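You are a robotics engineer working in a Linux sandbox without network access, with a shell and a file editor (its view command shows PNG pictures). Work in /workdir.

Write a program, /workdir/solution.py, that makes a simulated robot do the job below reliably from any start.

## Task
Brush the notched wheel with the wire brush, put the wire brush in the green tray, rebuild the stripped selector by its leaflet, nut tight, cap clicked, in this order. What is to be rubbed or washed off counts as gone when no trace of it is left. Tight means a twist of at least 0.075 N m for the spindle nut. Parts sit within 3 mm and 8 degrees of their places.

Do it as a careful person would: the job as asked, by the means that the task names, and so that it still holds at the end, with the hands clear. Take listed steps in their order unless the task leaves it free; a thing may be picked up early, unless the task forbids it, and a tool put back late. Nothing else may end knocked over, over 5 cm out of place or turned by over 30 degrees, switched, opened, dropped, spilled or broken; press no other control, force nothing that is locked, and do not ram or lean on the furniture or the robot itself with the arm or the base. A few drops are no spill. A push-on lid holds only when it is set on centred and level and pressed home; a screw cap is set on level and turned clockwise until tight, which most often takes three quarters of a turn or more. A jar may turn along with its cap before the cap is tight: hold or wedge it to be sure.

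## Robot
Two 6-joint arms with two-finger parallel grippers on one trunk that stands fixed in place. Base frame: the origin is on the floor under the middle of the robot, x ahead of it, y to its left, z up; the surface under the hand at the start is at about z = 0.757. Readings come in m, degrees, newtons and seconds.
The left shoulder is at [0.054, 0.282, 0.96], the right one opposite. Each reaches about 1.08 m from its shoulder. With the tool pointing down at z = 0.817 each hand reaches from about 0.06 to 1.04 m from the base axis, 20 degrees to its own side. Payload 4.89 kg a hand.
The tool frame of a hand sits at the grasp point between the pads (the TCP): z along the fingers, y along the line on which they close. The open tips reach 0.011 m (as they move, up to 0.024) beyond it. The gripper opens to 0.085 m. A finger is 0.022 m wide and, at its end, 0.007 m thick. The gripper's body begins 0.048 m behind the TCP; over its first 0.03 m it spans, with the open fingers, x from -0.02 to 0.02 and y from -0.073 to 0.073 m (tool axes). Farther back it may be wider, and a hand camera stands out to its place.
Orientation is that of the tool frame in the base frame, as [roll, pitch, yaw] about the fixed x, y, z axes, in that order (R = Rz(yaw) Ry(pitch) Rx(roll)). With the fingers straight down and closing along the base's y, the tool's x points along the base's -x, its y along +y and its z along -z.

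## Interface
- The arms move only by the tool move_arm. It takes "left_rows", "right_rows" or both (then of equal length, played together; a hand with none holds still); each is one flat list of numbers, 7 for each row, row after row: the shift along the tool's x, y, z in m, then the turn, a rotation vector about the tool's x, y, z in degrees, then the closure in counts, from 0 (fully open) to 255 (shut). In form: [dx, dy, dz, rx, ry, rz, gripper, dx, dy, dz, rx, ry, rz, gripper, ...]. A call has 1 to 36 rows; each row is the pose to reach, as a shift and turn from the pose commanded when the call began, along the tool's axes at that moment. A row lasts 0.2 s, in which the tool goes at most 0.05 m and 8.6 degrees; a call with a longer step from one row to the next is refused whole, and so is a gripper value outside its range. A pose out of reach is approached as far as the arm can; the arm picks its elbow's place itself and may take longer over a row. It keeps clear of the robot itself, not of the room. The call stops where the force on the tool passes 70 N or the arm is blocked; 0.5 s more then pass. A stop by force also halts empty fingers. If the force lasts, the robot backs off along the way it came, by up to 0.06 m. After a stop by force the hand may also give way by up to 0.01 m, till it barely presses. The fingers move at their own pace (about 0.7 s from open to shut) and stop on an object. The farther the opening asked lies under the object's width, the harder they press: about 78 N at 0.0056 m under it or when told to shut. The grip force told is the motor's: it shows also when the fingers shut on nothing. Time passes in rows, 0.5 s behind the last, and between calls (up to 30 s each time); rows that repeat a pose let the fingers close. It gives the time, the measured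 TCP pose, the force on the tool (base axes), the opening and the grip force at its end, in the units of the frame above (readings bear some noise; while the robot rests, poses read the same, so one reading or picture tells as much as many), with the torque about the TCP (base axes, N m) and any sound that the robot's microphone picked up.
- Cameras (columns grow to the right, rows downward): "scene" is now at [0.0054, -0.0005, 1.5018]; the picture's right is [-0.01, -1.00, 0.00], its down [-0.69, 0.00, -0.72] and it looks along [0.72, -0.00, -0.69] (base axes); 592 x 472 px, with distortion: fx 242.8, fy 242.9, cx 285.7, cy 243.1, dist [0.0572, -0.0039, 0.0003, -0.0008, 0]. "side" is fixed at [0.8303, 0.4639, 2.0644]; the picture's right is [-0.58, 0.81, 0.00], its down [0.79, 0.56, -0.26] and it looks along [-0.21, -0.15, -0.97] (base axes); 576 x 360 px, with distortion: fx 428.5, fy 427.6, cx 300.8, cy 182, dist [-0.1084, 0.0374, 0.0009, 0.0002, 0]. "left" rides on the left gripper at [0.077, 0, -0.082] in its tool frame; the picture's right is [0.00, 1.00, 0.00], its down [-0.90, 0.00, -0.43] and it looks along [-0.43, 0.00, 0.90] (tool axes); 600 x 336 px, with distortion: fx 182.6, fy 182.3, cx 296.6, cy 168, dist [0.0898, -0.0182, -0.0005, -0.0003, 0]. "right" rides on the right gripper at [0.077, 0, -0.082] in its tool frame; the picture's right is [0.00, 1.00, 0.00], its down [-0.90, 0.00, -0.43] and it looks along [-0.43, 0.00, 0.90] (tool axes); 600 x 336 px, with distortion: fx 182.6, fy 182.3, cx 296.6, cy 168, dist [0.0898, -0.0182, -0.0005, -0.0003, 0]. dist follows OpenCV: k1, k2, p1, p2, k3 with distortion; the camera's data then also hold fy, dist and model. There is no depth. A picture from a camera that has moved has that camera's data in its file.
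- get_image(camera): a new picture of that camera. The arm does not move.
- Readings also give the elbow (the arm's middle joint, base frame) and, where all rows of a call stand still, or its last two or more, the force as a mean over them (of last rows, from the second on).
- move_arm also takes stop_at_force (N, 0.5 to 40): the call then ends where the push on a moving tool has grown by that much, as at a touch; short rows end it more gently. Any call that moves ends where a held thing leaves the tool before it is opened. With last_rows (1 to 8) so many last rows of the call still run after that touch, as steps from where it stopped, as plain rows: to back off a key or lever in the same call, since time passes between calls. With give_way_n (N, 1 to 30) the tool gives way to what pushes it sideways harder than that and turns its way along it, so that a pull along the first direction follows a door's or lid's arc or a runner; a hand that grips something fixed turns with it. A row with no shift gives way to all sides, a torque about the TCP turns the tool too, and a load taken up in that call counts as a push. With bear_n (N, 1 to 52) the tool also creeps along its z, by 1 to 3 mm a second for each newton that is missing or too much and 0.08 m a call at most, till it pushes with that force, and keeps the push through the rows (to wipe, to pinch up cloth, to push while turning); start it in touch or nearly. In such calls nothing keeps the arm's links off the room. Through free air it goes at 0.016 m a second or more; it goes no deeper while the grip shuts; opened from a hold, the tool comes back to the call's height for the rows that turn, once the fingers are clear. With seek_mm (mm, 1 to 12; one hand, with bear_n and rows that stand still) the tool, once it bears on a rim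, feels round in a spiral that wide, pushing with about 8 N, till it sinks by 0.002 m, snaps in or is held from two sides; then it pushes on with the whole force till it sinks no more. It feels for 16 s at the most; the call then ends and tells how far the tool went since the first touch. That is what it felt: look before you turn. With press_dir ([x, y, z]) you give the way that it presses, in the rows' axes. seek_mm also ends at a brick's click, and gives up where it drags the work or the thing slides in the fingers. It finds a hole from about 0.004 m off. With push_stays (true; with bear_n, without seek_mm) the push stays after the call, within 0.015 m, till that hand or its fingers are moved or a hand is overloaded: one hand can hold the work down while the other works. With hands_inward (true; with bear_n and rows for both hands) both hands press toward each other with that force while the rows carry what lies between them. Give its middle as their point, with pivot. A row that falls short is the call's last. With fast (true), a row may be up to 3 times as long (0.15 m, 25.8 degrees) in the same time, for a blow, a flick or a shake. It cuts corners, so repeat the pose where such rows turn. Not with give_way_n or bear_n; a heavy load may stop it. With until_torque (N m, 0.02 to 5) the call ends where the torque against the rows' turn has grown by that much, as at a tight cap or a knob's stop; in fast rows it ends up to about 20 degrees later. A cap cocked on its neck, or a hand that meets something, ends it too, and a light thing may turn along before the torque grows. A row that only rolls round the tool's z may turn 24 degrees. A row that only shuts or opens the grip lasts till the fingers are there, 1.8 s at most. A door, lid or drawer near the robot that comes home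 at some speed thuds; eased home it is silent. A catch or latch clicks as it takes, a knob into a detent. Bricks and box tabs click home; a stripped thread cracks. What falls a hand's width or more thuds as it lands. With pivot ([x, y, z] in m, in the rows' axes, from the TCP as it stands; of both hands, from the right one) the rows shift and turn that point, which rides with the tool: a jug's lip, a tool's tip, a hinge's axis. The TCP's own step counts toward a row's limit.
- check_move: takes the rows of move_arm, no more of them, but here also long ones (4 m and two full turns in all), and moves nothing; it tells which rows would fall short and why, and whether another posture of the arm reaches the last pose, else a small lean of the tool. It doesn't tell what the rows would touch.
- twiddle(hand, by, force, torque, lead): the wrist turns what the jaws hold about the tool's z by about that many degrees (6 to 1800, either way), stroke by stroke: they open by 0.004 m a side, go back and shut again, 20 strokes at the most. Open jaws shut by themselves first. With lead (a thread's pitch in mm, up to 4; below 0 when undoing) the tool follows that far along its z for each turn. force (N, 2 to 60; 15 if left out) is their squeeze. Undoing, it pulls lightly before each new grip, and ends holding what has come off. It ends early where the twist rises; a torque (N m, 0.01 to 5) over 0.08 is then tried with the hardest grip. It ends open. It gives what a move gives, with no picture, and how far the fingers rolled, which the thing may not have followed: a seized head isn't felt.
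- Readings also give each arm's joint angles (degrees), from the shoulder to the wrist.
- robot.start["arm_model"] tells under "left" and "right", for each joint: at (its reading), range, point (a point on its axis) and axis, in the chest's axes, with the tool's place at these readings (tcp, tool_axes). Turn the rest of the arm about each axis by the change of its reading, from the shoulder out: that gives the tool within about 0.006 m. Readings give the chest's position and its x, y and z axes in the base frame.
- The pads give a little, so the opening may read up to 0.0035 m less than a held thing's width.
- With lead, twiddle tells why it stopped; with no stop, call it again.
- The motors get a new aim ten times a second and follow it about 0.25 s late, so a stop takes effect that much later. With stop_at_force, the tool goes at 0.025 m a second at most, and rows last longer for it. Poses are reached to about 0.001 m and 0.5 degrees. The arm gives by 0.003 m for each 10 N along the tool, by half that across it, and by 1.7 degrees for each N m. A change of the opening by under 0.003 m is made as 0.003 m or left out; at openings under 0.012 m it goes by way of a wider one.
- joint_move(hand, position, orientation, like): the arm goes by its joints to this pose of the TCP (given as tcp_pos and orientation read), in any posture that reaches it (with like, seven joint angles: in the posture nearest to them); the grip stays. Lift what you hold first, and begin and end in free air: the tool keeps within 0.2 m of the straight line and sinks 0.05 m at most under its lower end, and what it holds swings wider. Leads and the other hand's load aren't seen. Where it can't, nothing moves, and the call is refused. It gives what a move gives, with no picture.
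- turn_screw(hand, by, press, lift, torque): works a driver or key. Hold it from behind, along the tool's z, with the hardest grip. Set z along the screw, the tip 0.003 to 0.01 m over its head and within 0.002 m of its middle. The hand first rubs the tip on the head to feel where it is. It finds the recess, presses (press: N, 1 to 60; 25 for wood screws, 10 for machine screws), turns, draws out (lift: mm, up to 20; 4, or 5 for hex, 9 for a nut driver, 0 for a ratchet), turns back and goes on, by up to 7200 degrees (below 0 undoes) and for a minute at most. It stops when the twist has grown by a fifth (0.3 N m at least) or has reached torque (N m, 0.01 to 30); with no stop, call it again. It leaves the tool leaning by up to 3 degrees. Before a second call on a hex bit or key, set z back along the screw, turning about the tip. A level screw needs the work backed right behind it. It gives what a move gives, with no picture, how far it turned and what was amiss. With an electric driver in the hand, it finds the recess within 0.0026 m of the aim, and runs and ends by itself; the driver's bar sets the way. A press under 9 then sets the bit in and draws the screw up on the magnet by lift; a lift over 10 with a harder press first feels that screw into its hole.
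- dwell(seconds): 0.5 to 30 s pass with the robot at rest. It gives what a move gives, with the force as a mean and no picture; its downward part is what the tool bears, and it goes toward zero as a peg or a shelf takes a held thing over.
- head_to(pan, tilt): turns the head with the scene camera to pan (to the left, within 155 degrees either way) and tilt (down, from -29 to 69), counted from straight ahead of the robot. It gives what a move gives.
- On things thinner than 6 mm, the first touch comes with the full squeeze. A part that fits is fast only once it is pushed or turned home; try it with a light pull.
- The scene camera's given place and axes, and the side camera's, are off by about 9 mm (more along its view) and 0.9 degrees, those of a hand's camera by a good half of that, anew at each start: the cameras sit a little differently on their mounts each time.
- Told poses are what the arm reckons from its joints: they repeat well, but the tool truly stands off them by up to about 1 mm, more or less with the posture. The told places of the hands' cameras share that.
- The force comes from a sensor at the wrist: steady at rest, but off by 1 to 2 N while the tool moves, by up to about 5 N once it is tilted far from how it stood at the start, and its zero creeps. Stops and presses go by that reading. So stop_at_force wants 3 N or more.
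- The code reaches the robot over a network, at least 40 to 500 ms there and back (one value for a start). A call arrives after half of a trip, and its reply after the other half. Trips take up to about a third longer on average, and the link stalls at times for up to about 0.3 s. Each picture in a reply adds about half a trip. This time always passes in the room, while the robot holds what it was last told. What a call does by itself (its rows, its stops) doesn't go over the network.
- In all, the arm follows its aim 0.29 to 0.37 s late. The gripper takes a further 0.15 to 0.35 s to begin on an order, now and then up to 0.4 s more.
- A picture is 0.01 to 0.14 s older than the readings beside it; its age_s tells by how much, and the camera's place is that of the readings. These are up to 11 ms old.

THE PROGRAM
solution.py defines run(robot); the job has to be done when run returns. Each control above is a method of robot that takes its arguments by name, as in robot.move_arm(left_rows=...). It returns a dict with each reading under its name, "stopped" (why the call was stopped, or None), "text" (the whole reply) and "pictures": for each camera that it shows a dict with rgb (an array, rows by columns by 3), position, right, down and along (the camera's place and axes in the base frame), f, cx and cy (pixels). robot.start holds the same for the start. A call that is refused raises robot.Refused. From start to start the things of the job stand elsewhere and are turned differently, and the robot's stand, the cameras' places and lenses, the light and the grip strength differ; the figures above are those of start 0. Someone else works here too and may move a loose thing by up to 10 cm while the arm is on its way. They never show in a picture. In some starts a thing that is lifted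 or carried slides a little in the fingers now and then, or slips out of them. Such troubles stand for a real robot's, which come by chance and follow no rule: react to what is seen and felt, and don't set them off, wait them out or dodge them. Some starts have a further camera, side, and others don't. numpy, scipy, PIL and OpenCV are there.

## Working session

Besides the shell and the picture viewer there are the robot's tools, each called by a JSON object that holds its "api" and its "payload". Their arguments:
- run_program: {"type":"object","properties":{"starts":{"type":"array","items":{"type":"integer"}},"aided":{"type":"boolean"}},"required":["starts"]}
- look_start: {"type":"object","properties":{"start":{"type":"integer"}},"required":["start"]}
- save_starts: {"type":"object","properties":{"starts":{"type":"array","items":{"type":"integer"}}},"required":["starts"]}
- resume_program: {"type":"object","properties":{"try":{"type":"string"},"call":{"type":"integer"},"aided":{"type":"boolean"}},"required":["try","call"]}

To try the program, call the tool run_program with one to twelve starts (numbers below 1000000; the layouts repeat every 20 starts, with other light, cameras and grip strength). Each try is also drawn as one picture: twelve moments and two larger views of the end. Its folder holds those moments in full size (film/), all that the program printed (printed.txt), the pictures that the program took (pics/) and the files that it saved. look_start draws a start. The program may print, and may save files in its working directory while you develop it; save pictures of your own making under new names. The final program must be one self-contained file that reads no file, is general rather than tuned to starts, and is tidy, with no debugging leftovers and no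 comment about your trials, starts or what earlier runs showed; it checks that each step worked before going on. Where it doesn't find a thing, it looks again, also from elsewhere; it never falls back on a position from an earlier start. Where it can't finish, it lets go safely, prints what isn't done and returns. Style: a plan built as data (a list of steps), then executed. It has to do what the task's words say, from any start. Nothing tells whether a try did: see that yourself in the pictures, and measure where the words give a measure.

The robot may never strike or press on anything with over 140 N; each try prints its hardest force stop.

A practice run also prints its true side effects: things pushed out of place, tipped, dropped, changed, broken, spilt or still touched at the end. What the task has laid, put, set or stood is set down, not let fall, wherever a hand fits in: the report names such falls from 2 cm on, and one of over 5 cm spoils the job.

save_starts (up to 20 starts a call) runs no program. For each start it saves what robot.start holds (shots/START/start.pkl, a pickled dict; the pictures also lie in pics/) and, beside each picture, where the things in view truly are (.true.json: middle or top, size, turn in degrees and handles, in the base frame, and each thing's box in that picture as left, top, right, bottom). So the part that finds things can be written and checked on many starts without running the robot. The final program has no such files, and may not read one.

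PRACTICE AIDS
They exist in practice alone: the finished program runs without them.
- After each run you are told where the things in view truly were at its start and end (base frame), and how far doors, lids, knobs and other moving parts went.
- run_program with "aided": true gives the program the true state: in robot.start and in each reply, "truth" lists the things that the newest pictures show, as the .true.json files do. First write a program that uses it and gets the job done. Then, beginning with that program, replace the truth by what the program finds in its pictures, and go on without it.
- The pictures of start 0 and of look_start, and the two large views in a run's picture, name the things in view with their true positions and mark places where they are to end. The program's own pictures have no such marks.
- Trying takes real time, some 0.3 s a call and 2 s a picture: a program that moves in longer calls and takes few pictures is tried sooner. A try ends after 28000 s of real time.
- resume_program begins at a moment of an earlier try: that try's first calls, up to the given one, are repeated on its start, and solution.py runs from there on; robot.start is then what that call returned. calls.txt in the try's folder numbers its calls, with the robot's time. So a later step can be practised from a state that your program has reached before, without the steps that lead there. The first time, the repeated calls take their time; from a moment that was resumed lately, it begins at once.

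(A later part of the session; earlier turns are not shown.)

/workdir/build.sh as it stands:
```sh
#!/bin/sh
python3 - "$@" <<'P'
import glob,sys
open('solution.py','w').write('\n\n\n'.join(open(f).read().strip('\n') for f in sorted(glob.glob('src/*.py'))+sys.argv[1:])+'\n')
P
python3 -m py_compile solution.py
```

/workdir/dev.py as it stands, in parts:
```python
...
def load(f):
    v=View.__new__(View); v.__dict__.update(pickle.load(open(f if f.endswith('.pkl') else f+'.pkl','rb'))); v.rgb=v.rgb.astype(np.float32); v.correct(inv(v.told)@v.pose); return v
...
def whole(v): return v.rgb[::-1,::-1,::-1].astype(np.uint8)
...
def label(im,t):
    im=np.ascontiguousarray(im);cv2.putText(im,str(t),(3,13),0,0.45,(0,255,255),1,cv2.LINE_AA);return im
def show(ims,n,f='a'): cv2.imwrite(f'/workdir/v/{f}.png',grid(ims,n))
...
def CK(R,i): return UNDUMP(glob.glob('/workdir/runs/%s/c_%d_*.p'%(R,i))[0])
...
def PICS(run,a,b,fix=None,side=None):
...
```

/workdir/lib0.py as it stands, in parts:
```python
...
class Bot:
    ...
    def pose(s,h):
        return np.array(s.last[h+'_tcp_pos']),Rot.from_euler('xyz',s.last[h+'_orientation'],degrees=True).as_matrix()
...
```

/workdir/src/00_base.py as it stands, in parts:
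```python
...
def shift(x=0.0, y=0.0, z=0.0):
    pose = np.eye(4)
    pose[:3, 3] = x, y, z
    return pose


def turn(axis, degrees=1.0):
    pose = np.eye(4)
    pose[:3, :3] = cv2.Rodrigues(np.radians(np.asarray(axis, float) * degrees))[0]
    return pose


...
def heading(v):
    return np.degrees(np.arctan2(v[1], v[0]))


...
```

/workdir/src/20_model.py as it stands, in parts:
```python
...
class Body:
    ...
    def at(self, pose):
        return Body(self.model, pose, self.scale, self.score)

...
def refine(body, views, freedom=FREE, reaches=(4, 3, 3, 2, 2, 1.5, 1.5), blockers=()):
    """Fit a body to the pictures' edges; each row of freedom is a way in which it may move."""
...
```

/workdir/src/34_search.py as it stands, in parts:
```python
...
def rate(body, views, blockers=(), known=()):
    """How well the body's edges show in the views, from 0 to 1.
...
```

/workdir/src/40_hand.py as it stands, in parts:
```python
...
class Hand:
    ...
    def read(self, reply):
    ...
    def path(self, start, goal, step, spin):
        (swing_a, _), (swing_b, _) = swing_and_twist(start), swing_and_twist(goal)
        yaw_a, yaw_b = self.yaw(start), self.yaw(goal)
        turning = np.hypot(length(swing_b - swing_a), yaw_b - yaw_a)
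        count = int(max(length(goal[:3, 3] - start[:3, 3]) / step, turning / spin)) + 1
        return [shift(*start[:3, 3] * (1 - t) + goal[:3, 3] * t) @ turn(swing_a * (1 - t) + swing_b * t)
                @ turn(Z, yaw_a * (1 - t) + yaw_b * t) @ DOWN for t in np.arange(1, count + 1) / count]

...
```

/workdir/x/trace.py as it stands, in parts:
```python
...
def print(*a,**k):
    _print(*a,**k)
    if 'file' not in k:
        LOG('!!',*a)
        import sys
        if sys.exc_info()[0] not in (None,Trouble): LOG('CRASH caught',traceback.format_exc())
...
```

```bash
cd /workdir && sed -n '1,3p;95,112p' runs/049_start413/calls.txt | cut -c1-200; cat > lst.py <<'E'
# lst.py RUN a b : picture ids with camera places
import sys,glob,json,os,numpy as np
for f in sorted(glob.glob('runs/%s/pics/*.json'%sys.argv[1]),key=lambda f:int(os.path.basename(f).split('_')[0])):
    n,c=os.path.basename(f)[:-5].split('_')
    if int(sys.argv[2])<=int(n)<=int(sys.argv[3]):
        j=json.load(open(f))
        if 'position' in j: print(n,c[0],*np.round(np.array(j['position'])*1000).astype(int),end=' | ')
E
python3 lst.py 049_start410 0 620
```

```text
1 1.6 s move_arm
2 2.9 s move_arm
3 5.8 s move_arm
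95 147.8 s get_image
96 149.5 s move_arm
97 149.6 s get_image
98 151.3 s move_arm
99 151.5 s get_image
100 153.6 s move_arm
101 153.7 s get_image
102 155.4 s move_arm
103 155.6 s get_image
104 157.3 s move_arm
105 157.4 s get_image
106 192.6 s move_arm
107 192.8 s get_image
108 194.9 s move_arm
109 195.1 s get_image
110 196.9 s move_arm
111 197.1 s get_image
112 199.0 s move_arm
000 l 445 203 1220 | 000 s 8 -14 1508 | 000 s 568 181 2067 | 000 r 557 -282 1152 | 006 l 609 343 1207 | 008 l 698 333 1206 | 011 l 788 325 1206 | 013 l 784 340 1207 | 015 l 767 215 1196 | 018 l 625 131 1195 | 020 l 711 67 1197 | 024 r 604 -68 1195 | 027 r 723 -182 1195 | 029 r 584 -268 1196 | 031 r 702 -381 1196 | 034 r 562 -466 1195 | 037 r 556 -41 965 | 039 r 468 -36 926 | 042 r 561 20 940 | 044 r 537 -40 1016 | 047 r 555 -101 930 | 050 r 578 -42 986 | 056 l 564 39 968 | 058 l 473 45 926 | 061 l 567 100 942 | 063 l 542 41 1016 | 066 l 559 -20 912 | 068 l 582 38 966 | 072 l 622 357 952 | 074 l 615 248 951 | 077 l 609 137 952 | 079 l 604 28 953 | 081 l 842 65 1037 | 084 l 874 124 1037 | 086 l 888 202 1037 | 088 l 913 280 1037 | 090 l 918 368 1038 | 093 l 776 344 992 | 095 l 769 224 992 | 097 l 764 104 992 | 101 r 598 -83 950 | 103 r 592 -192 952 | 107 r 587 -302 951 | 110 r 625 -439 1148 | 113 r 776 -408 1036 | 115 r 890 -352 1036 | 117 r 894 -263 1036 | 119 r 889 -178 1037 | 122 r 866 -111 1036 | 124 r 756 -16 992 | 126 r 750 -136 992 | 128 r 745 -256 991 | 131 r 821 -233 978 | 133 r 850 -412 976 | 135 r 940 -446 977 | 137 r 884 -321 977 | 140 r 735 -139 909 | 143 r 669 -246 910 | 145 r 749 -340 910 | 147 r 788 -237 909 | 151 r 651 -129 882 | 153 r 611 -205 870 | 155 r 669 -264 881 | 157 r 691 -191 911 | 160 r 644 -72 882 | 162 r 612 -150 872 | 164 r 676 -204 881 | 166 r 690 -130 912 | 170 r 837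 22 897 | 172 r 742 -13 895 | 175 r 756 -124 896 | 177 r 835 -67 905 | 182 r 727 -114 882 | 184 r 800 -74 871 | 186 r 785 8 892 | 188 r 728 -40 901 | 193 l 792 39 881 | 195 l 748 109 894 | 197 l 668 87 883 | 199 l 719 33 902 | 203 l 747 231 874 | 205 l 751 156 876 | 207 l 825 136 896 | 209 l 808 202 906 | 211 l 785 224 881 | 214 l 848 174 871 | 216 l 916 221 881 | 219 l 851 253 931 | 223 r 801 -132 875 | 226 r 754 -213 874 | 228 r 816 -283 874 | 231 r 844 -204 984 | 235 l 692 308 887 | 237 l 779 258 886 | 239 l 852 326 916 | 242 l 768 354 1057 | 246 r 831 33 904 | 248 r 734 -10 904 | 251 r 746 -116 904 | 253 r 824 -61 904 | 256 r 815 -144 899 | 270 r 484 50 903 | 272 r 470 -55 903 | 274 r 565 -102 903 | 276 r 560 -6 903 | 280 r 424 -96 976 | 282 r 565 -103 976 | 284 r 569 -4 978 | 287 l 436 104 978 | 289 l 430 5 978 | 291 l 576 98 977 | 293 l 572 183 889 | 295 l 484 125 888 | 297 l 513 23 888 | 300 l 580 90 908 | 302 l 573 185 891 | 304 l 484 126 889 | 306 l 514 24 891 | 308 l 581 91 910 | 312 r 821 -234 975 | 315 r 852 -412 977 | 317 r 940 -446 977 | 319 r 884 -321 977 | 322 r 858 -237 911 | 330 l 574 186 890 | 332 l 483 126 891 | 335 l 514 23 891 | 337 l 581 91 910 | 340 l 514 97 910 | 348 l 579 28 952 | 349 l 579 28 952 | 391 l 579 28 951 | 407 r 599 -362 969 | 409 r 586 -542 968 | 411 r 757 -608 969 | 413 r 735 -449 969 | 414 r 735 -449 969 | 422 r 598 -361 968 | 424 r 586 -542 967 | 426 r 756 -608 968 | 428 r 735 -447 969 | 430 r 697 -275 981 | 432 r 561 -393 980 | 434 r 633 -560 979 | 436 r 733 -431 981 | 438 r 730 -159 893 | 441 r 675 -244 891 | 443 r 739 -323 891 | 446 r 773 -239 912 | 449 r 798 -181 895 | 455 r 805 -162 883 | 457 r 703 -182 883 | 459 r 692 -283 883 | 461 r 775 -249 903 | 465 r 729 -333 896 | 478 l 555 228 884 | 480 l 474 166 885 | 482 l 510 69 884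 | 484 l 570 139 904 | 488 l 774 176 961 | 490 l 683 106 961 | 492 l 723 -1 960 | 494 l 790 75 980 | 496 l 668 180 1036 | 498 l 658 -20 1035 | 500 l 795 80 1036 | 502 l 756 180 960 | 504 l 667 109 961 | 506 l 705 2 959 | 508 l 773 80 980 | 510 l 495 186 902 | 516 l 667 88 1000 | 522 l 634 92 911 | 531 l 815 162 926 | 533 l 714 174 936 | 535 l 671 82 927 | 538 l 763 88 926 | 542 r 737 -62 923 | 545 r 695 -153 915 | 547 r 769 -220 924 | 549 r 790 -134 955 | 551 r 665 -25 977 | 554 r 660 -123 976 | 556 r 656 -225 976 | 558 r 794 -231 976 | 560 r 799 -132 977 | 562 r 799 -40 977 | 564 r 703 -52 933 | 566 r 661 -147 913 | 568 r 739 -216 922 | 570 r 758 -125 954 | 572 r 780 -42 929 | 574 r 748 -115 918 | 576 r 809 -168 927 | 578 r 823 -97 949 | 580 r 598 -82 951 | 582 r 592 -193 951 | 584 r 586 -302 952 | 586 r 624 -440 1036 | 588 r 776 -408 1037 | 590 r 890 -354 1036 | 592 r 894 -264 1037 | 594 r 888 -179 1035 | 596 r 866 -109 1037 | 599 r 757 -15 993 | 601 r 751 -136 992 | 603 r 743 -256 991 | 606 l 620 357 951 | 608 l 616 247 953 | 610 l 610 137 952 | 612 l 604 28 952 | 614 l 841 66 1037 | 616 l 874 123 1037 | 618 l 889 201 1037 | 620 l 912 280 1037 | 
```

```bash
cd /workdir && cat > t1.py <<'E'
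exec(open('dev.py').read())
vs={v.id:v for v in PICS('049_start410',438,470)}
show([label(whole(vs[i]),i) for i in (446,449,461,465)],2)
E
python3 t1.py
```

```text
(no output)
```

View /workdir/v/a.png

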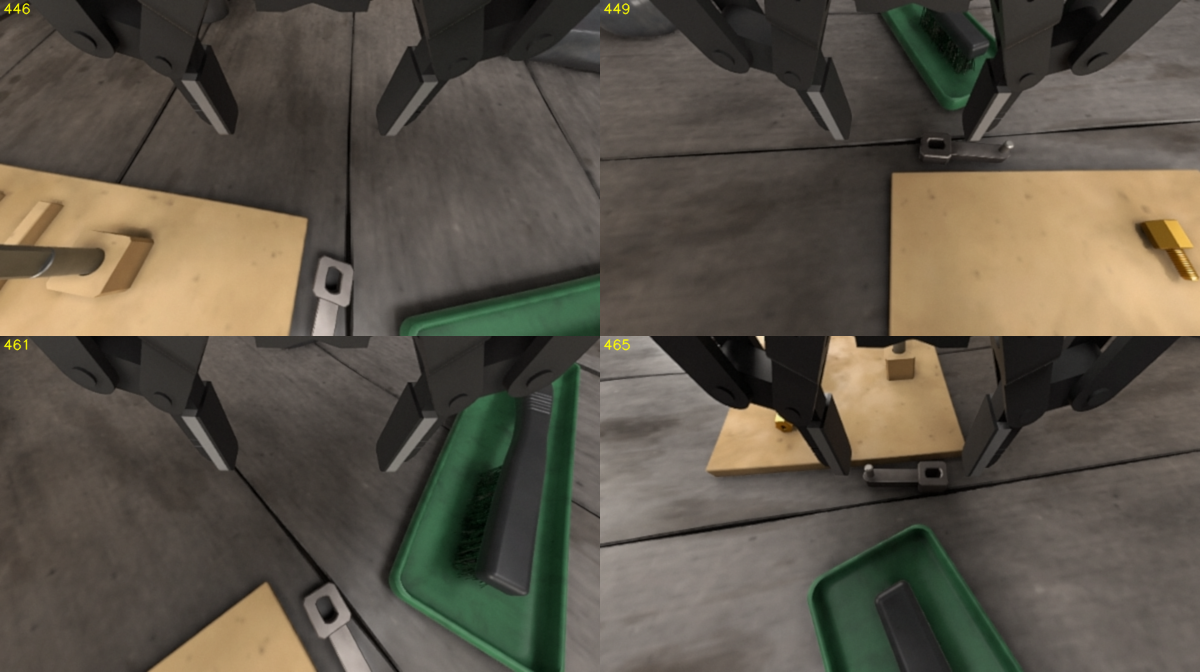

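```bash
cd /workdir && cat > t1.py <<'E'
exec(open('dev.py').read())
shop=CK('031_start10',3)
print(shop.bench,shop.scale,shop.board.pose[:3,3],heading(shop.board.pose[:3,0]))
vs={v.id:v for v in PICS('049_start410',70,625)}
def grp(a,b): return [v for i,v in vs.items() if a<=i<=b]
b0=shop.board
b0=refine(b0,grp(70,128),np.diag([10,10,5,0,0,3,0]),(14,12,9,6,4,3,2,2))
for a,b in ((70,128),(140,147),(246,256),(312,322),(438,449),(455,465),(488,494),(496,508),(531,538),(542,549),(551,562),(580,620)):
    g=grp(a,b)
    best=None
    for yaw in (0,-4):
        p=b0.pose@shift(-250)@turn(Z,yaw)@shift(250)
        r=refine(b0.at(p),g,np.diag([10,10,0,0,0,3,0]),(14,12,9,6,4,3,2,2))
        s=rate(r,g)
        if best is None or s>best[0]: best=s,r
    print(a,b,'%.2f'%best[0],best[1].pose[:3,3],'%.1f'%heading(best[1].pose[:3,0]))
E
python3 t1.py; cat src/20_model.py | sed -n '130,281p'
```

```text
767.4908280340144 0.9677919631381583 [801.72  72.11 776.2 ] -93.0777806894528
70 128 0.37 [799.08  68.52 778.95] -93.5
140 147 0.20 [800.04  67.74 778.95] -93.8
246 256 0.21 [796.64  73.24 778.95] -93.7
312 322 0.36 [782.    74.2  778.95] -96.8
438 449 0.36 [778.23  72.79 778.95] -96.7
455 465 0.31 [778.3   78.34 778.95] -96.9
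488 494 0.53 [780.65  71.84 778.95] -96.7
496 508 0.46 [781.46  71.51 778.95] -96.7
531 538 0.56 [779.58  74.05 778.95] -96.9
542 549 0.34 [779.15  72.45 778.95] -96.9
551 562 0.53 [778.19  72.48 778.95] -97.0
580 620 0.37 [780.34  72.36 778.95] -97.2
            run = np.cumsum(np.where(outline, 1, 0.4))
            some = np.searchsorted(run, (np.arange(44) + 0.5) / 44 * run[-1])
            points.append(seen[some])
            tangents.append(along[some])
        return directions, np.float32(points), np.float32(tangents)

    def contains(self, points):
        index = np.clip((points - self.low) / self.cell + 1, 0, np.array(self.solid.shape) - 1).astype(int)
        return self.solid[index[..., 0], index[..., 1], index[..., 2]]

    def hides(self, points, eye):
        """Whether the model stands between these points and the eye."""
        rays = unit(eye - points) + 1e-9
        bounds = (np.array([self.low, self.high])[:, None] - points) / rays
        near, far = np.maximum(bounds.min(0).max(1), 0), bounds.max(0).min(1)
        hidden = far > near
        steps = near[hidden, None] + (far - near)[hidden, None] * np.linspace(0, 1, 28) ** 1.5
        hidden[hidden] = self.contains(points[hidden, None] + rays[hidden, None] * steps[..., None]).any(1)
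        return hidden

    def edge_points(self, eye, index=None):
        """Edge points, tangents and outward normals, and which are outlines rather than creases."""
        rows = self.samples if index is None else self.samples[index]
        core, tangent, first, second = rows[:, :3], rows[:, 3:6], rows[:, 6:9], rows[:, 9:12]
        rays = unit(eye - core)
        facing = np.c_[(first * rays).sum(1), (second * rays).sum(1)]
        outline = (facing.max(1) > 0) & (facing.min(1) <= 0)
        chosen = np.flatnonzero(outline | (rows[:, 13] > 0) & (facing.min(1) > 0.2) | (index is not None))
        across, between = unit(np.cross(tangent[chosen], rays[chosen])), unit((first + second)[chosen])
        across *= np.where((across * between).sum(1, keepdims=True) < 0, -1, 1)
        out = np.where(outline[chosen, None], across, between)
        points = core[chosen] + rows[chosen, 12:13] * out
        keep = ~self.hides(points + 1.5 * self.cell * out, eye) if index is None else slice(None)
        return points[keep], tangent[chosen][keep], across[keep], outline[chosen][keep], chosen[keep]


class Body:
    """A model at a pose and scale; score tells how well it matched the pictures."""

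    def __init__(self, model, pose, scale=1.0, score=0.0):
        self.model, self.pose, self.scale, self.score = model, pose, scale, score

    def at(self, pose):
        return Body(self.model, pose, self.scale, self.score)

    @property
    def likeness(self):
        """The score against the least that a real thing earns; small, flat or long models match more by chance."""
        radius, height = self.model.radius, np.ptp(self.feelers[:, 2])
        least = 0.13 + 0.8 / np.sqrt(min(radius, 55)) + 0.08 * (radius > 100) - np.clip(height - 35, 0, 30) / 300
        return self.score / least

    @property
    def hulls(self):
        return [self.world(prism.vertices()) for prism in self.model.prisms]

    @property
    def feelers(self):
        return self.world(self.model.feelers)

    def world(self, points):
        return apply(self.pose, np.asarray(points, float) * self.scale)

    def local(self, points):
        return apply(inv(self.pose), points) / self.scale

    def frame(self, x=0.0, y=0.0, z=0.0):
        return self.pose @ shift(x * self.scale, y * self.scale, z * self.scale)

    @property
    def middle(self):
        return self.world(self.model.middle)

    @property
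    def line(self):
        """The level pose at the body's middle that heads along its x."""
        return shift(*self.middle) @ turn(Z, heading(self.pose[:3, 0]))

    @property
    def foot(self):
        return self.world(self.model.vertices)[:, 2].min()

    def edges(self, view, blockers=()):
        """Visible edge points, their pixels, normals in the picture, and which are outlines."""
        points, tangents, across, outline, index = self.model.edge_points(self.local(view.eye))
        world = self.world(points)
        pixels = view.project(world)
        along = view.project(self.world(points + tangents)) - pixels
        normals = unit(along)[:, ::-1] * [1, -1]
        normals *= np.where(((view.project(self.world(points + across)) - pixels) * normals).sum(1) < 0, -1, 1)[:, None]
        per_mm = view.focal[0] / length(world - view.eye)
        keep = view.sees(pixels) & (length(along) > 0.3 * per_mm)
        for other in blockers:
            nearer = world[keep] + unit(view.eye - world[keep])
            keep[keep] = ~other.model.hides(other.local(nearer), other.local(view.eye))
        return world[keep], pixels[keep], normals[keep], outline[keep], index[keep]


def find_edges(view, pixels, normals, reach):
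    """The offset along each normal to the picture's edge, and how distinct that edge is."""
    steps = np.arange(-reach - 1.5, reach + 1.6, 0.5)
    line = pixels[:, None] + normals[:, None] * steps[:, None]
    side = normals[:, None, ::-1] * [1, -1]
    profile = sum(sample(view.rgb, line + side * k, cv2.INTER_CUBIC) for k in (-1, 0, 1)) / 3
    slope = length(profile[:, 2:] - profile[:, :-2]) / np.sqrt(3)
    before, here, after = slope[:, :-2], slope[:, 1:-1], slope[:, 2:]
    merit = np.where((here >= before) & (here >= after), np.sqrt(here) * np.exp(-0.5 * (steps[2:-2] / reach) ** 2), 0)
    rows, best = np.arange(len(pixels)), merit.argmax(1)
    a, b, c = before[rows, best], here[rows, best], after[rows, best]
    offsets = steps[2:-2][best] + 0.25 * (a - c) / np.minimum(a - 2 * b + c, -1e-6)
    found = merit[rows, best] > 0
    return np.where(found, offsets, 0), found * b ** 2 / (b ** 2 + (2 + 0.02 * profile.mean((1, 2))) ** 2)


def edge_rows(body, view, reach, blockers=()):
    """For each edge point: how it moves in the picture with a shift, turn and growth of the body."""
    world, pixels, normals, outline, index = body.edges(view, blockers)
    if not len(world):
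        return np.zeros((0, 7)), np.zeros(0), np.zeros(0), index
    offsets, trust = find_edges(view, pixels, normals, reach)
    pull = np.stack([((view.project(world + 0.1 * axis) - pixels) * normals).sum(1) * 10 for axis in (X, Y, Z)], 1)
    arm = world - body.middle
    rows = np.c_[pull, np.radians(np.cross(arm, pull)), (pull * arm).sum(1) / 100]
    return rows, offsets, trust * np.where(outline, 1, 0.25), index


FREE = np.diag([5.0, 5, 5, 15, 15, 15, 0])
LEVEL = np.diag([5.0, 5, 0, 0, 0, 15, 0])


def in_plane(frame, turning=0):
    """The freedom to shift along a frame's x and y, and to turn about its z."""
    x, y, z = frame[:3, :3].T
    return np.array([(*3 * x, 0, 0, 0, 0), (*3 * y, 0, 0, 0, 0), (0, 0, 0, *turning * z, 0)])


def refine(body, views, freedom=FREE, reaches=(4, 3, 3, 2, 2, 1.5, 1.5), blockers=()):
    """Fit a body to the pictures' edges; each row of freedom is a way in which it may move."""
    for reach in reaches:
        rows, offsets, trust, _ = map(np.concatenate, zip(*(edge_rows(body, v, reach, blockers) for v in views)))
        rows = rows @ freedom.T
        step = np.zeros(len(freedom))
        for spread in (reach / 1.5, reach / 3, reach / 4):
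            weight = trust / (1 + ((offsets - rows @ step) / spread) ** 2)
            step = np.linalg.solve((rows.T * weight) @ rows + 4 * np.eye(len(step)), (rows.T * weight) @ offsets)
        step = step @ freedom
        middle = body.middle + step[:3]
        body = Body(body.model, turn(step[3:6]) @ body.pose, body.scale * (1 + step[6] / 100))
        body.pose = shift(*middle - body.middle) @ body.pose
    return body
```

```bash
cd /workdir && cat > t1.py <<'E'
exec(open('dev.py').read())
vs={v.id:v for v in PICS('049_start410',240,325)}
show([label(whole(vs[i]),i) for i in (248,256,276,282)],2)
E
python3 t1.py; sed -n '250,272p' runs/049_start410/calls.txt | tr '\n' ';'; cat src/70_brush.py | sed -n 1,127p; grep -n "WHEEL" src/27_kinds.py
```

```text
250 548.5 s move_arm;251 552.3 s move_arm;252 552.5 s get_image;253 554.4 s move_arm;254 554.6 s get_image;255 556.9 s move_arm;256 557.1 s get_image;257 559.5 s move_arm;258 559.7 s get_image;259 561.5 s move_arm;260 561.8 s get_image;261 563.6 s move_arm;262 563.9 s get_image;263 565.8 s move_arm;264 566.0 s get_image;265 576.0 s move_arm;266 576.2 s get_image;267 578.1 s move_arm;268 578.3 s get_image;269 580.2 s move_arm;270 580.4 s get_image;271 582.3 s move_arm;272 582.5 s get_image;
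# ---------------------------------------------------------------- brushing

WHEEL_GRIPS = [Grip((0, 0, 14.5), yaw, 22, cost=abs(yaw) / 4) for yaw in (-18, -33, -48)]
BRUSH_GRIPS = [Grip((60, 0, 22), yaw, 18, depth=10) for yaw in (0, 180)]
BRISTLES, STROKE = 70.0, 22.0


def over_tray(shop, hand):
    """The pose of the held brush on the tray's floor, turned the way that suits the hand."""
    poses = [shop.tray.frame(0, 0, 4) @ spin for spin in spins(180)]
    return min(poses, key=lambda pose: hand.strain(hand.holding(pose)))


def wait_over_tray(shop, hand):
    lower(shop, hand, hand.within_reach(hand.holding(raised(over_tray(shop, hand), 25))))


def brushing_poses(shop, holder, brusher):
    """The wheel's pose for brushing, low over the bench, and the brush's pose on its rim."""
    relief, side = shop.relief(), holder.side
    bristles_ahead = turn(Z, 0 if brusher.load.pose[0, 0] < 0 else 180)
    for height, back, aside in itertools.product(range(50, 200, 15), (30, 60, 0, 90, -30), (0, 60, -60)):
        wheel = shop.front @ shift(back, aside, height) @ turn(X, -45 * side) @ turn(Z, 90 * side)
        rim = holder.load.at(wheel).frame(-38.5, 0, 5) @ turn(Z, -90 * side) @ turn(X, 90 * side)
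        brush = rim @ bristles_ahead @ shift(-BRISTLES * shop.scale)
        strokes = [brush @ shift(way * STROKE) for way in (-1, 1)]
        if (all(holder.is_clear(holder.holding(wheel @ turn(Z, a)), relief, holder.gap) for a in NOTCHES[::2])
                and all(brusher.is_clear(brusher.holding(pose), relief, brusher.gap) for pose in strokes)
                and min(apply(pose, BRUSH.vertices)[:, 0].min() for pose in strokes) > 250):
            return wheel, brush
    raise Trouble("there is no room for brushing")


def dirty_notches(holder):
    """The notches of the held wheel whose rims look darker than the metal further in."""
    view = holder.look()
    wheel = refine(holder.held, [view], in_plane(holder.pose, turning=3), (2.5, 2, 1.5))

    def lightness(degrees, radii):
        points = [turn(Z, degrees + d)[:3, :3] @ (-radius, 0, 10) for d in (-1, 0, 1) for radius in radii]
        return view.colours(wheel.world(points))[0].mean()

    return [notch for notch in NOTCHES
            if any(lightness(notch + d, (33.5, 34.5)) < 0.85 * lightness(notch + d, (28, 29)) for d in (-4, 4))]


def scrub(brusher, brush):
    """Rub the bristles to and fro over the rim with a steady push."""
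    def tool(along, height):
        return brusher.holding(brush @ shift(along, 0, height))

    brusher.go(tool(0, 6))
    if not brusher.touch(tool(0, -10), step=1.5):
        brusher.go(tool(0, 15))
        raise Trouble("the bristles missed the wheel")
    for _ in range(2):
        height = (inv(brush) @ brusher.held.pose)[2, 3]
        brusher.play([tool(STROKE * np.sin(row * np.pi / 3), height) for row in range(1, 37)], bear_n=5)
        brusher.check_load()
    brusher.go(tool(0, 15))


def brush_wheel(shop):
    brusher = shop.nearer_hand(shop.tray.middle)
    holder = shop.other(brusher)
    make_ready(shop, WHEEL, WHEEL_GRIPS, [holder])
    fetch(shop, BRUSH, BRUSH_GRIPS, [brusher])
    wait_over_tray(shop, brusher)
    fetch(shop, WHEEL, WHEEL_GRIPS, [holder])
    wheel, brush = brushing_poses(shop, holder, brusher)
    shop.travel(holder, holder.holding(wheel))
    ready = brusher.holding(brush @ shift(0, 0, 20))
    aside = shift(*170 * brusher.side * shop.front[:3, 1]) @ ready
    shop.travel(brusher, aside)
    notches = dirty_notches(holder) or NOTCHES
    try:
        for _ in range(4):
            check_hold(holder)
            brusher.go(ready)
            for notch in notches:
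                holder.go(holder.holding(wheel @ turn(Z, -notch)))
                scrub(brusher, brush)
            brusher.go(ready, aside)
            holder.go(holder.holding(wheel))
            notches = dirty_notches(holder)
            if not notches:
                break
    finally:
        brusher.move(aside)
    if notches:
        raise Trouble("some crust is left on the wheel")


def put_wheel_aside(shop):
    loaded = {hand.load.model: hand for hand in shop.hands if hand.load}
    if BRUSH in loaded:
        wait_over_tray(shop, loaded[BRUSH])
    if WHEEL in loaded:
        empty_hand(shop, loaded[WHEEL])


def find_tray(shop, hand=None):
    """See where the tray stands now, from higher up if it does not show at once."""
    above = shop.board.frame(*shop.board.local(shop.tray.middle)[:2], 120)
    if not (sight_tray(shop, shop.inspect(shop.tray.feelers, hand))
            or sight_tray(shop, shop.sweep(above, NEAR_VIEWS, hand))):
        raise Trouble("the green tray is not in sight")


def brush_is_stowed(shop):
    find_tray(shop)
    brush = locate(shop, BRUSH)
    return brush and np.all(np.abs(shop.tray.local(brush.world(BRUSH.vertices))) < (148, 38, 42))


def stow_brush(shop):
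    hand = next((hand for hand in shop.hands if hand.load), None)
    if not hand and brush_is_stowed(shop):
        return
    hand = hand or fetch(shop, BRUSH, BRUSH_GRIPS, [shop.nearer_hand(shop.tray.middle)])
    find_tray(shop, hand)
    check_hold(hand)
    set_down(shop, hand, over_tray(shop, hand))
    if not brush_is_stowed(shop):
        raise Trouble("the brush does not lie in the tray")

132:WHEEL = Part(
182:KIT = WHEEL, ARM, SPINDLE, LEVER, ADJUSTER, ADJUSTER, SHOE, NUT, CAP, SPRING
```

View /workdir/v/a.png

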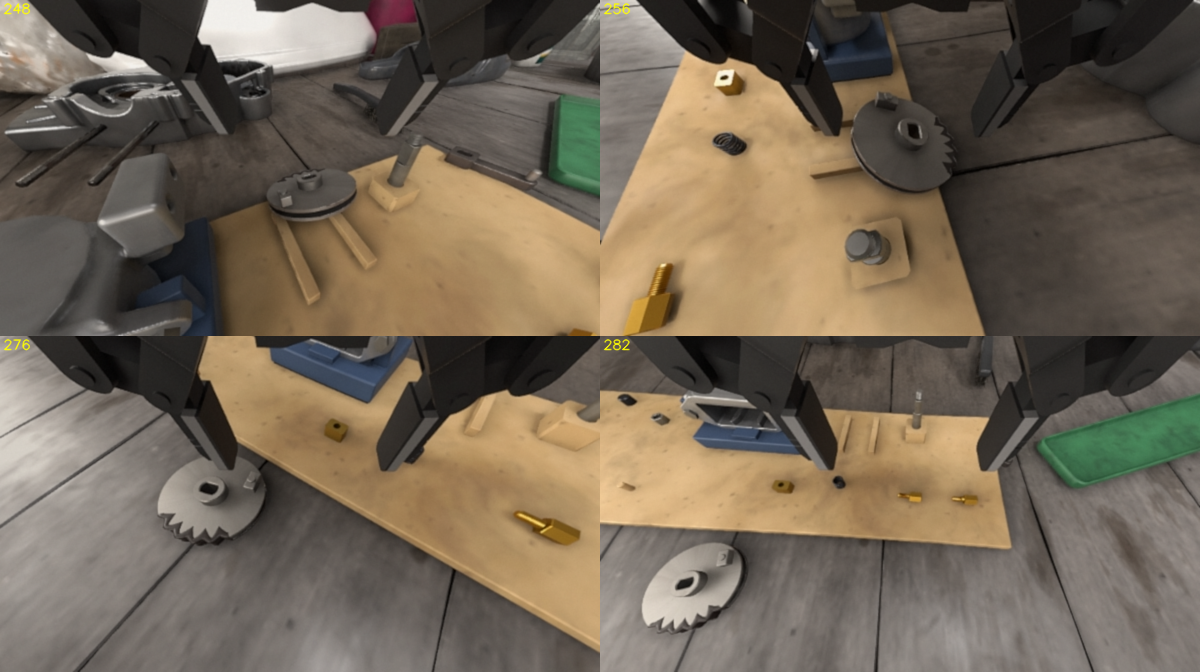

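```bash
cd /workdir && cat > pc.py <<'E'
# pc.py RUN id ... : call numbers of picture ids
import sys,glob,os
ids=sorted(int(os.path.basename(f).split('_')[0]) for f in glob.glob('runs/%s/pics/*.json'%sys.argv[1]));ids=[i for i in ids if i]
calls=[int(l.split()[0]) for l in open('runs/%s/calls.txt'%sys.argv[1]) if 'get_image' in l]
m=dict(zip(ids,calls));print(len(ids),len(calls),{int(i):m.get(int(i)) for i in sys.argv[2:]})
E
python3 pc.py 049_start410 253 256 270 276 282; cat > t1.py <<'E'
exec(open('dev.py').read())
shop=CK('031_start10',3)
vs={v.id:v for v in PICS('049_start410',70,325)}
def grp(a,b): return [v for i,v in vs.items() if a<=i<=b]
b0=refine(shop.board,grp(70,128),np.diag([10,10,5,0,0,3,0]),(14,12,9,6,4,3,2,2))
for a,b in ((256,256),(270,276),(280,291),(293,308)):
    g=grp(a,b)
    best=None
    for yaw in (0,-4):
        p=b0.pose@shift(-250)@turn(Z,yaw)@shift(250)
        r=refine(b0.at(p),g,np.diag([10,10,0,0,0,3,0]),(14,12,9,6,4,3,2,2))
        s=rate(r,g)
        if best is None or s>best[0]: best=s,r
    print(a,b,'%.2f'%best[0],best[1].pose[:3,3],'%.1f'%heading(best[1].pose[:3,0]))
np.save('/tmp/p256.npy',vs[256].hand.pose);print(vs[256].hand.pose)
E
python3 t1.py; sed -n '288,312p' runs/049_start410/calls.txt | tr '\n' ';'; grep -n "class Relief" -A62 src/34_search.py
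```

```text
1119 1119 {253: 220, 256: 223, 270: 236, 276: 242, 282: 247}
256 256 0.25 [802.26  68.54 778.95] -92.5
270 276 0.29 [778.54  71.24 778.95] -96.5
280 291 0.40 [779.4   70.65 778.95] -97.3
293 308 0.52 [780.57  70.77 778.95] -96.7
[[ -0.26  -0.97  -0.   833.22]
 [ -0.97   0.26   0.   -69.14]
 [ -0.     0.01  -1.   816.82]
 [  0.     0.     0.     1.  ]]
288 612.2 s move_arm;289 613.6 s move_arm;290 616.4 s move_arm;291 620.7 s move_arm;292 624.9 s move_arm;293 625.1 s get_image;294 627.0 s move_arm;295 627.2 s get_image;296 629.0 s move_arm;297 629.3 s get_image;298 631.2 s move_arm;299 631.4 s get_image;300 633.4 s move_arm;301 634.8 s move_arm;302 635.0 s get_image;303 637.4 s move_arm;304 638.9 s move_arm;305 641.0 s move_arm;306 642.4 s move_arm;307 646.1 s move_arm;308 647.7 s move_arm;309 651.3 s move_arm;310 651.5 s get_image;311 651.9 s get_image;312 653.9 s move_arm;7:class Relief:
8-    """The height of everything on the bench, in cells of 1 mm."""
9-
10-    CORNER, SHAPE = np.array([150, -1000]), (1100, 1900)
11-
12-    def __init__(self, floor, bodies=(), clutter=()):
13-        self.z = np.full(self.SHAPE, floor, np.float32)
14-        self.bodies, self.layers = bodies, {}
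15-        if len(clutter):
16-            self.add(clutter)
17-            self.z = cv2.dilate(self.z, np.ones((9, 9)))
18-        for body in bodies:
19-            self.add(body.world(body.model.skin))
20-        self.z = cv2.morphologyEx(self.z, cv2.MORPH_CLOSE, np.ones((3, 3)))
21-
22-    def cells(self, points):
23-        return tuple(np.clip(points[..., i] - self.CORNER[i] + 0.5, 0, self.SHAPE[i] - 1).astype(np.int32)
24-                     for i in (0, 1))
25-
26-    def add(self, points):
27-        np.maximum.at(self.z, self.cells(points), points[:, 2].astype(np.float32))
28-
29-    def height(self, points, margin=0):
30-        """The height under the points, with every thing widened by margin (or slimmed, below 0)."""
31-        if margin not in self.layers:
32-            kernel = np.ones((2 * abs(margin) + 1,) * 2)
33-            self.layers[margin] = (cv2.dilate if margin > 0 else cv2.erode)(self.z, kernel)
34-        return self.layers[margin][self.cells(points)]
35-
36-    def lift(self, points, margin=-1):
37-        """How far each set of points has to rise to rest on what lies under it."""
38-        return (self.height(points, margin) - points[..., 2]).max(-1)
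39-
40-    def rested(self, body):
41-        return body.at(raised(body.pose, self.lift(body.feelers)))
42-
43-    def tipped(self, body):
44-        """A long body as it comes to rest here, with one end lower if it lies over an edge."""
45-        line, skin = body.line, body.model.skin[::20]
46-        rests = [body.at(line @ pitch @ inv(line) @ body.pose) for pitch in turns(Y, range(-8, 9))]
47-        rests = [rest.at(raised(rest.pose, self.lift(rest.world(skin)))) for rest in rests]
48-        return min(rests, key=lambda rest: rest.world(rest.model.mass_centre)[2])
49-
50-
51-def best_views(views, point, radius, count):
52-    merit = [view.shows(point, radius) ** 2 / length(view.eye - point) for view in views]
53-    return [views[i] for i in np.argsort(merit)[::-1][:count] if merit[i] > 0.4 * max(merit)]
54-
55-
56-def uncovered(view, prisms):
57-    """The pixels that show neither the fingers nor these prisms (given by their vertices)."""
58-    free = view.free.copy()
59-    for vertices in prisms:
60-        if ((vertices - view.eye) @ view.pose[:3, 2]).min() > 20:
61-            cv2.fillConvexPoly(free, cv2.convexHull(np.round(view.project(vertices)).astype(np.int32)), 0)
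62-    return cv2.erode(free, np.ones((7, 7)))
63-
64-
65-def disagreement(views, relief, grid, prisms):
66-    """How much the views differ on the ground at the grid's points: they do where something lies there."""
67-    details, weights = [], []
68-    upper = grid[..., 2] > grid[..., 2].min() + 4
69-    for view in views:
```

```bash
cd /workdir && sed -n '219,238p' runs/049_start410/calls.txt | tr '\n' ';'; echo; sed -n '128,160p' src/27_kinds.py; grep -n "SPINDLE_STAND\|^BOARD" -A3 src/27_kinds.py | head -30; python3 lst.py 049_start413 120 260; python3 pc.py 049_start413 130
```

```text
219 488.1 s move_arm;220 488.3 s get_image;221 490.8 s move_arm;222 494.9 s move_arm;223 495.1 s get_image;224 497.5 s move_arm;225 500.0 s move_arm;226 503.0 s move_arm;227 504.1 s move_arm;228 505.5 s move_arm;229 506.5 s move_arm;230 509.2 s move_arm;231 511.2 s move_arm;232 512.5 s move_arm;233 514.6 s move_arm;234 516.5 s move_arm;235 518.6 s move_arm;236 518.8 s get_image;237 520.7 s move_arm;238 520.9 s get_image;
    rests=turns(X, (0, 128, -128)),
    passes=[(Grip((-15, 0, 22), giving, 11.5, depth=6, roll=roll, rough=True), Grip((60, 0, 22), taking, 18, depth=9))
            for giving in (0, 180) for roll in (90, -90) for taking in (0, 180)],
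    spacing=3.0, cell=0.6)
WHEEL = Part(
    "notched wheel",
    [Prism(toothed_rim(), 0, 10, 0.3, [KEY_HOLE]), Prism(disc(11), 5, 18, 0.7, [KEY_HOLE]),
     Prism(slab(9.3, 23.6, -29.7, -22), 5, 17, 0.5)],
    is_steel, (0, 0, 15), combined(TILTS + ROLLS[2:3], spins(12)),
    [Grip((0, 0, 15), yaw, 22) for yaw in (-20, -55, -90, 160, 125, 90)],
    passes=[(Grip((0, 0, 5), yaw, 77, 30, roll=180), Grip((0, 0, 16), yaw, 22, 30, 3, -6)) for yaw in (-20, 160)],
    near_misses=turns(Z, NOTCHES), spacing=1.5, cell=0.4)
ARM = Part(
    "shift arm",
    [Prism(slab(-11, 11, -11, 11, 3.5), 0, 12, 0.9, [KEY_HOLE]), Prism(link((0, -14), PIN, 6), 0.1, 9, 0.6),
     Prism(disc(3, *PIN), 5, 19, 0.8)],
    is_steel, (0, 0, 8), combined(spins(5), turns(X, range(-30, 31, 10)), ROLLS + turns(Y, (-22, 22))),
    all_round((0, -35, 4.5), 90, 12) + all_round((0, 0, 6), 90, 22) + all_round((0, -21.6, 5), 0, 65.2, 10),
    rests=turns(Y, (0, 90, -90)), near_misses=SHUFFLES + turns(Y, (-12, 12)))
SPINDLE = Part(
    "spindle",
    [Prism(KEY, 0, 16, 0.5), Prism(disc(6), 15, 40, 0.4), Prism(KEY, 39, 57.4, 0.5), Prism(disc(3.9), 56, 65.5, 1)],
    is_steel, (0, 0, 58), spins(15, 180) + combined(spins(5), [LYING], spins(90, 180)),
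    [grip for yaw in range(0, 180, 36) for grip in all_round((0, 0, 28), yaw, 12)],
    twins=spins(180), near_misses=turns(Z, (-45, 45, 90)) + [shift(0, 0, -2), shift(0, 0, 2)])
LEVER = Part(
    "detent lever",
    [Prism(disc(7), 0, 9, 0.8, [disc(3.6)]), Prism(link((1.2, -9), ROLLER, 4.2), 0.3, 4.3, 1),
     Prism(disc(4.5, *ROLLER), -9, 2, 0.5)],
    is_steel, (0, 0, 5), combined(spins(8), turns(X, range(-36, 37, 9)), turns(Y, range(0, 360, 30)), ALONG_LEVER),
    all_round((0, 0, 4.5), 97, 14) + all_round((1.45, -11.75, 3), 7, 37.5, 10) + all_round((*ROLLER, 1.5), 97, 9, 15),
    rests=combined(turns(X, (-18, -4)) + turns(Y, (90, -90)), ALONG_LEVER), near_misses=SHUFFLES + turns(Y, (-15, 15)))
ADJUSTER = Part(
120 r 578 -39 993 | 122 r 576 -160 994 | 125 r 573 -279 993 | 128 r 763 -416 977 | 130 r 941 -377 978 | 132 r 930 -223 977 | 134 r 810 -263 978 | 138 r 565 -98 896 | 141 r 465 -131 896 | 143 r 468 -237 897 | 145 r 550 -190 906 | 149 r 475 -148 882 | 151 r 438 -222 873 | 153 r 497 -281 882 | 155 r 517 -208 912 | 159 r 448 -150 883 | 161 r 484 -226 873 | 164 r 566 -216 884 | 167 r 524 -154 914 | 171 r 664 11 898 | 173 r 561 39 897 | 175 r 505 -50 897 | 178 r 598 -56 907 | 183 r 565 -81 885 | 185 r 631 -30 884 | 187 r 602 51 885 | 189 r 553 -7 904 | 195 l 504 134 880 | 197 l 556 71 873 | 199 l 631 102 902 | 201 l 575 148 913 | 204 l 547 200 886 | 206 l 542 125 906 | 208 l 614 98 887 | 210 l 604 165 905 | 212 l 452 252 878 | 214 l 385 200 877 | 216 l 417 121 877 | 219 l 466 180 906 | 221 l 496 295 879 | 223 l 442 237 870 | 225 l 480 167 879 | 227 l 518 227 909 | 232 r 667 -133 899 | 234 r 556 -160 899 | 236 r 547 -274 899 | 238 r 639 -232 909 | 241 r 488 -186 882 | 243 r 433 -269 882 | 245 r 496 -346 881 | 247 r 529 -264 911 | 251 r 332 -133 876 | 253 r 307 -206 876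 | 255 r 367 -251 875 | 257 r 376 -184 906 | 388 388 {130: 109}
```

```bash
cd /workdir && cat > x/peek.py <<'E'
def run(robot):
    s=robot.start
    for h in ('left','right'): print(h,s[h+'_tcp_pos'],s[h+'_orientation'],s[h+'_wrist_force'],s[h+'_torque'],s[h+'_finger_gap'])
    print(s.get('stopped'))
    for c in ('right','left','scene'): robot.get_image(camera=c)
    try: robot.get_image(camera='side')
    except Exception: pass
E
cp x/peek.py solution.py
```

```text
(no output)
```

{"api": "resume_program", "payload": {"try": "049_start410", "call": 227}}

```text
start 410: the program ran to its end; ended at 506 s after 4 calls; force stops 0; side effects: gs wheel is still touched; picture: runs/050_start410/film.png
truly, at the start (base frame, m): wire brush middle [0.991, -0.273, 0.782], turned 165.0 degrees; notched wheel middle [0.835, -0.07, 0.791], turned 170.0 degrees; green tray top [0.752, -0.44, 0.771], turned -74.0 degrees; shift arm middle [0.781, -0.239, 0.786], turned -81.0 degrees; selector spindle middle [0.802, -0.132, 0.808], turned -93.0 degrees; lever spring middle [0.716, -0.038, 0.783], turned -132.0 degrees; detent lever middle [0.766, 0.355, 0.782], turned -116.0 degrees; brass shoe middle [0.708, 0.025, 0.781], turned -93.0 degrees; cable adjuster middle [0.695, -0.122, 0.782], turned -3.0 degrees; cable adjuster middle [0.692, -0.185, 0.782], turned -3.0 degrees; spindle nut middle [0.81, 0.206, 0.781], turned 5.0 degrees; black pivot cap middle [0.844, 0.267, 0.781], turned -169.0 degrees; green tray middle [0.752, -0.44, 0.774], turned -74.0 degrees; piston middle [0.631, -0.64, 0.798], turned -63.0 degrees
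truly, at the end (base frame, m): wire brush middle [0.991, -0.273, 0.782], turned 165.0 degrees; notched wheel middle [0.834, -0.07, 0.805], turned 160.0 degrees; green tray top [0.752, -0.44, 0.771], turned -74.0 degrees; shift arm middle [0.747, -0.25, 0.777], turned -103.0 degrees; selector spindle middle [0.771, -0.127, 0.808], turned -95.0 degrees; lever spring middle [0.692, -0.029, 0.783], turned -136.0 degrees; detent lever middle [0.766, 0.361, 0.782], turned -120.0 degrees; brass shoe middle [0.69, 0.034, 0.781], turned -97.0 degrees; cable adjuster middle [0.671, -0.113, 0.782], turned -9.0 degrees; cable adjuster middle [0.664, -0.175, 0.782], turned -7.0 degrees; selector housing middle [0.786, 0.076, 0.82], turned -96.0 degrees; selector parts board middle [0.739, 0.072, 0.781], turned -97.0 degrees; domed hub cap middle [1.076, -0.051, 0.807], turned -93.0 degrees; flywheel side crankcase middle [1.057, 0.015, 0.798], turned -93.0 degrees; steel strap middle [1.138, -0.07, 0.787], turned -54.0 degrees; green tray middle [0.752, -0.44, 0.774], turned -74.0 degrees
truly, parts that move: roller lever turns from 0 (shut) to 18 (open) degrees: 0 at the start, 0 to 0 on the way, 0 at the end; selector wheel turns from -36 (shut) to 36 (open) degrees: 0 at the start, 0 to 0 on the way, 0 at the end
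left [0.4701, 0.5206, 1.1587] [-179.9, 0.0, 179.9] [-0.2, 0.2, 0.4] [-0.04, -0.02, -0.01] 0.0853
right [0.8339, -0.0681, 0.8289] [-178.2, 0.1, -105.1] [3.0, -2.1, 12.7] [-0.04, 0.01, 0.07] 0.0168
None
```

```bash
cd /workdir && ls runs/050_start410/pics | tail -9; cat runs/050_start410/calls.txt | tail -10; cat > t1.py <<'E'
exec(open('dev.py').read())
v=PICS('050_start410',1,9999,side='right')[-1]
w=PICS('049_start410',256,256)[0]
show([whole(w),whole(v)],2)
E
python3 t1.py
```

```text
262_right.json
262_right.png
263_left.json
263_left.png
264_scene.json
264_scene.png
265_side.json
265_side.png
222 494.9 s move_arm
223 495.1 s get_image
224 497.5 s move_arm
225 500.0 s move_arm
226 503.0 s move_arm
227 504.1 s move_arm
228 504.3 s get_image
229 504.6 s get_image
230 505.0 s get_image
231 505.3 s get_image
```

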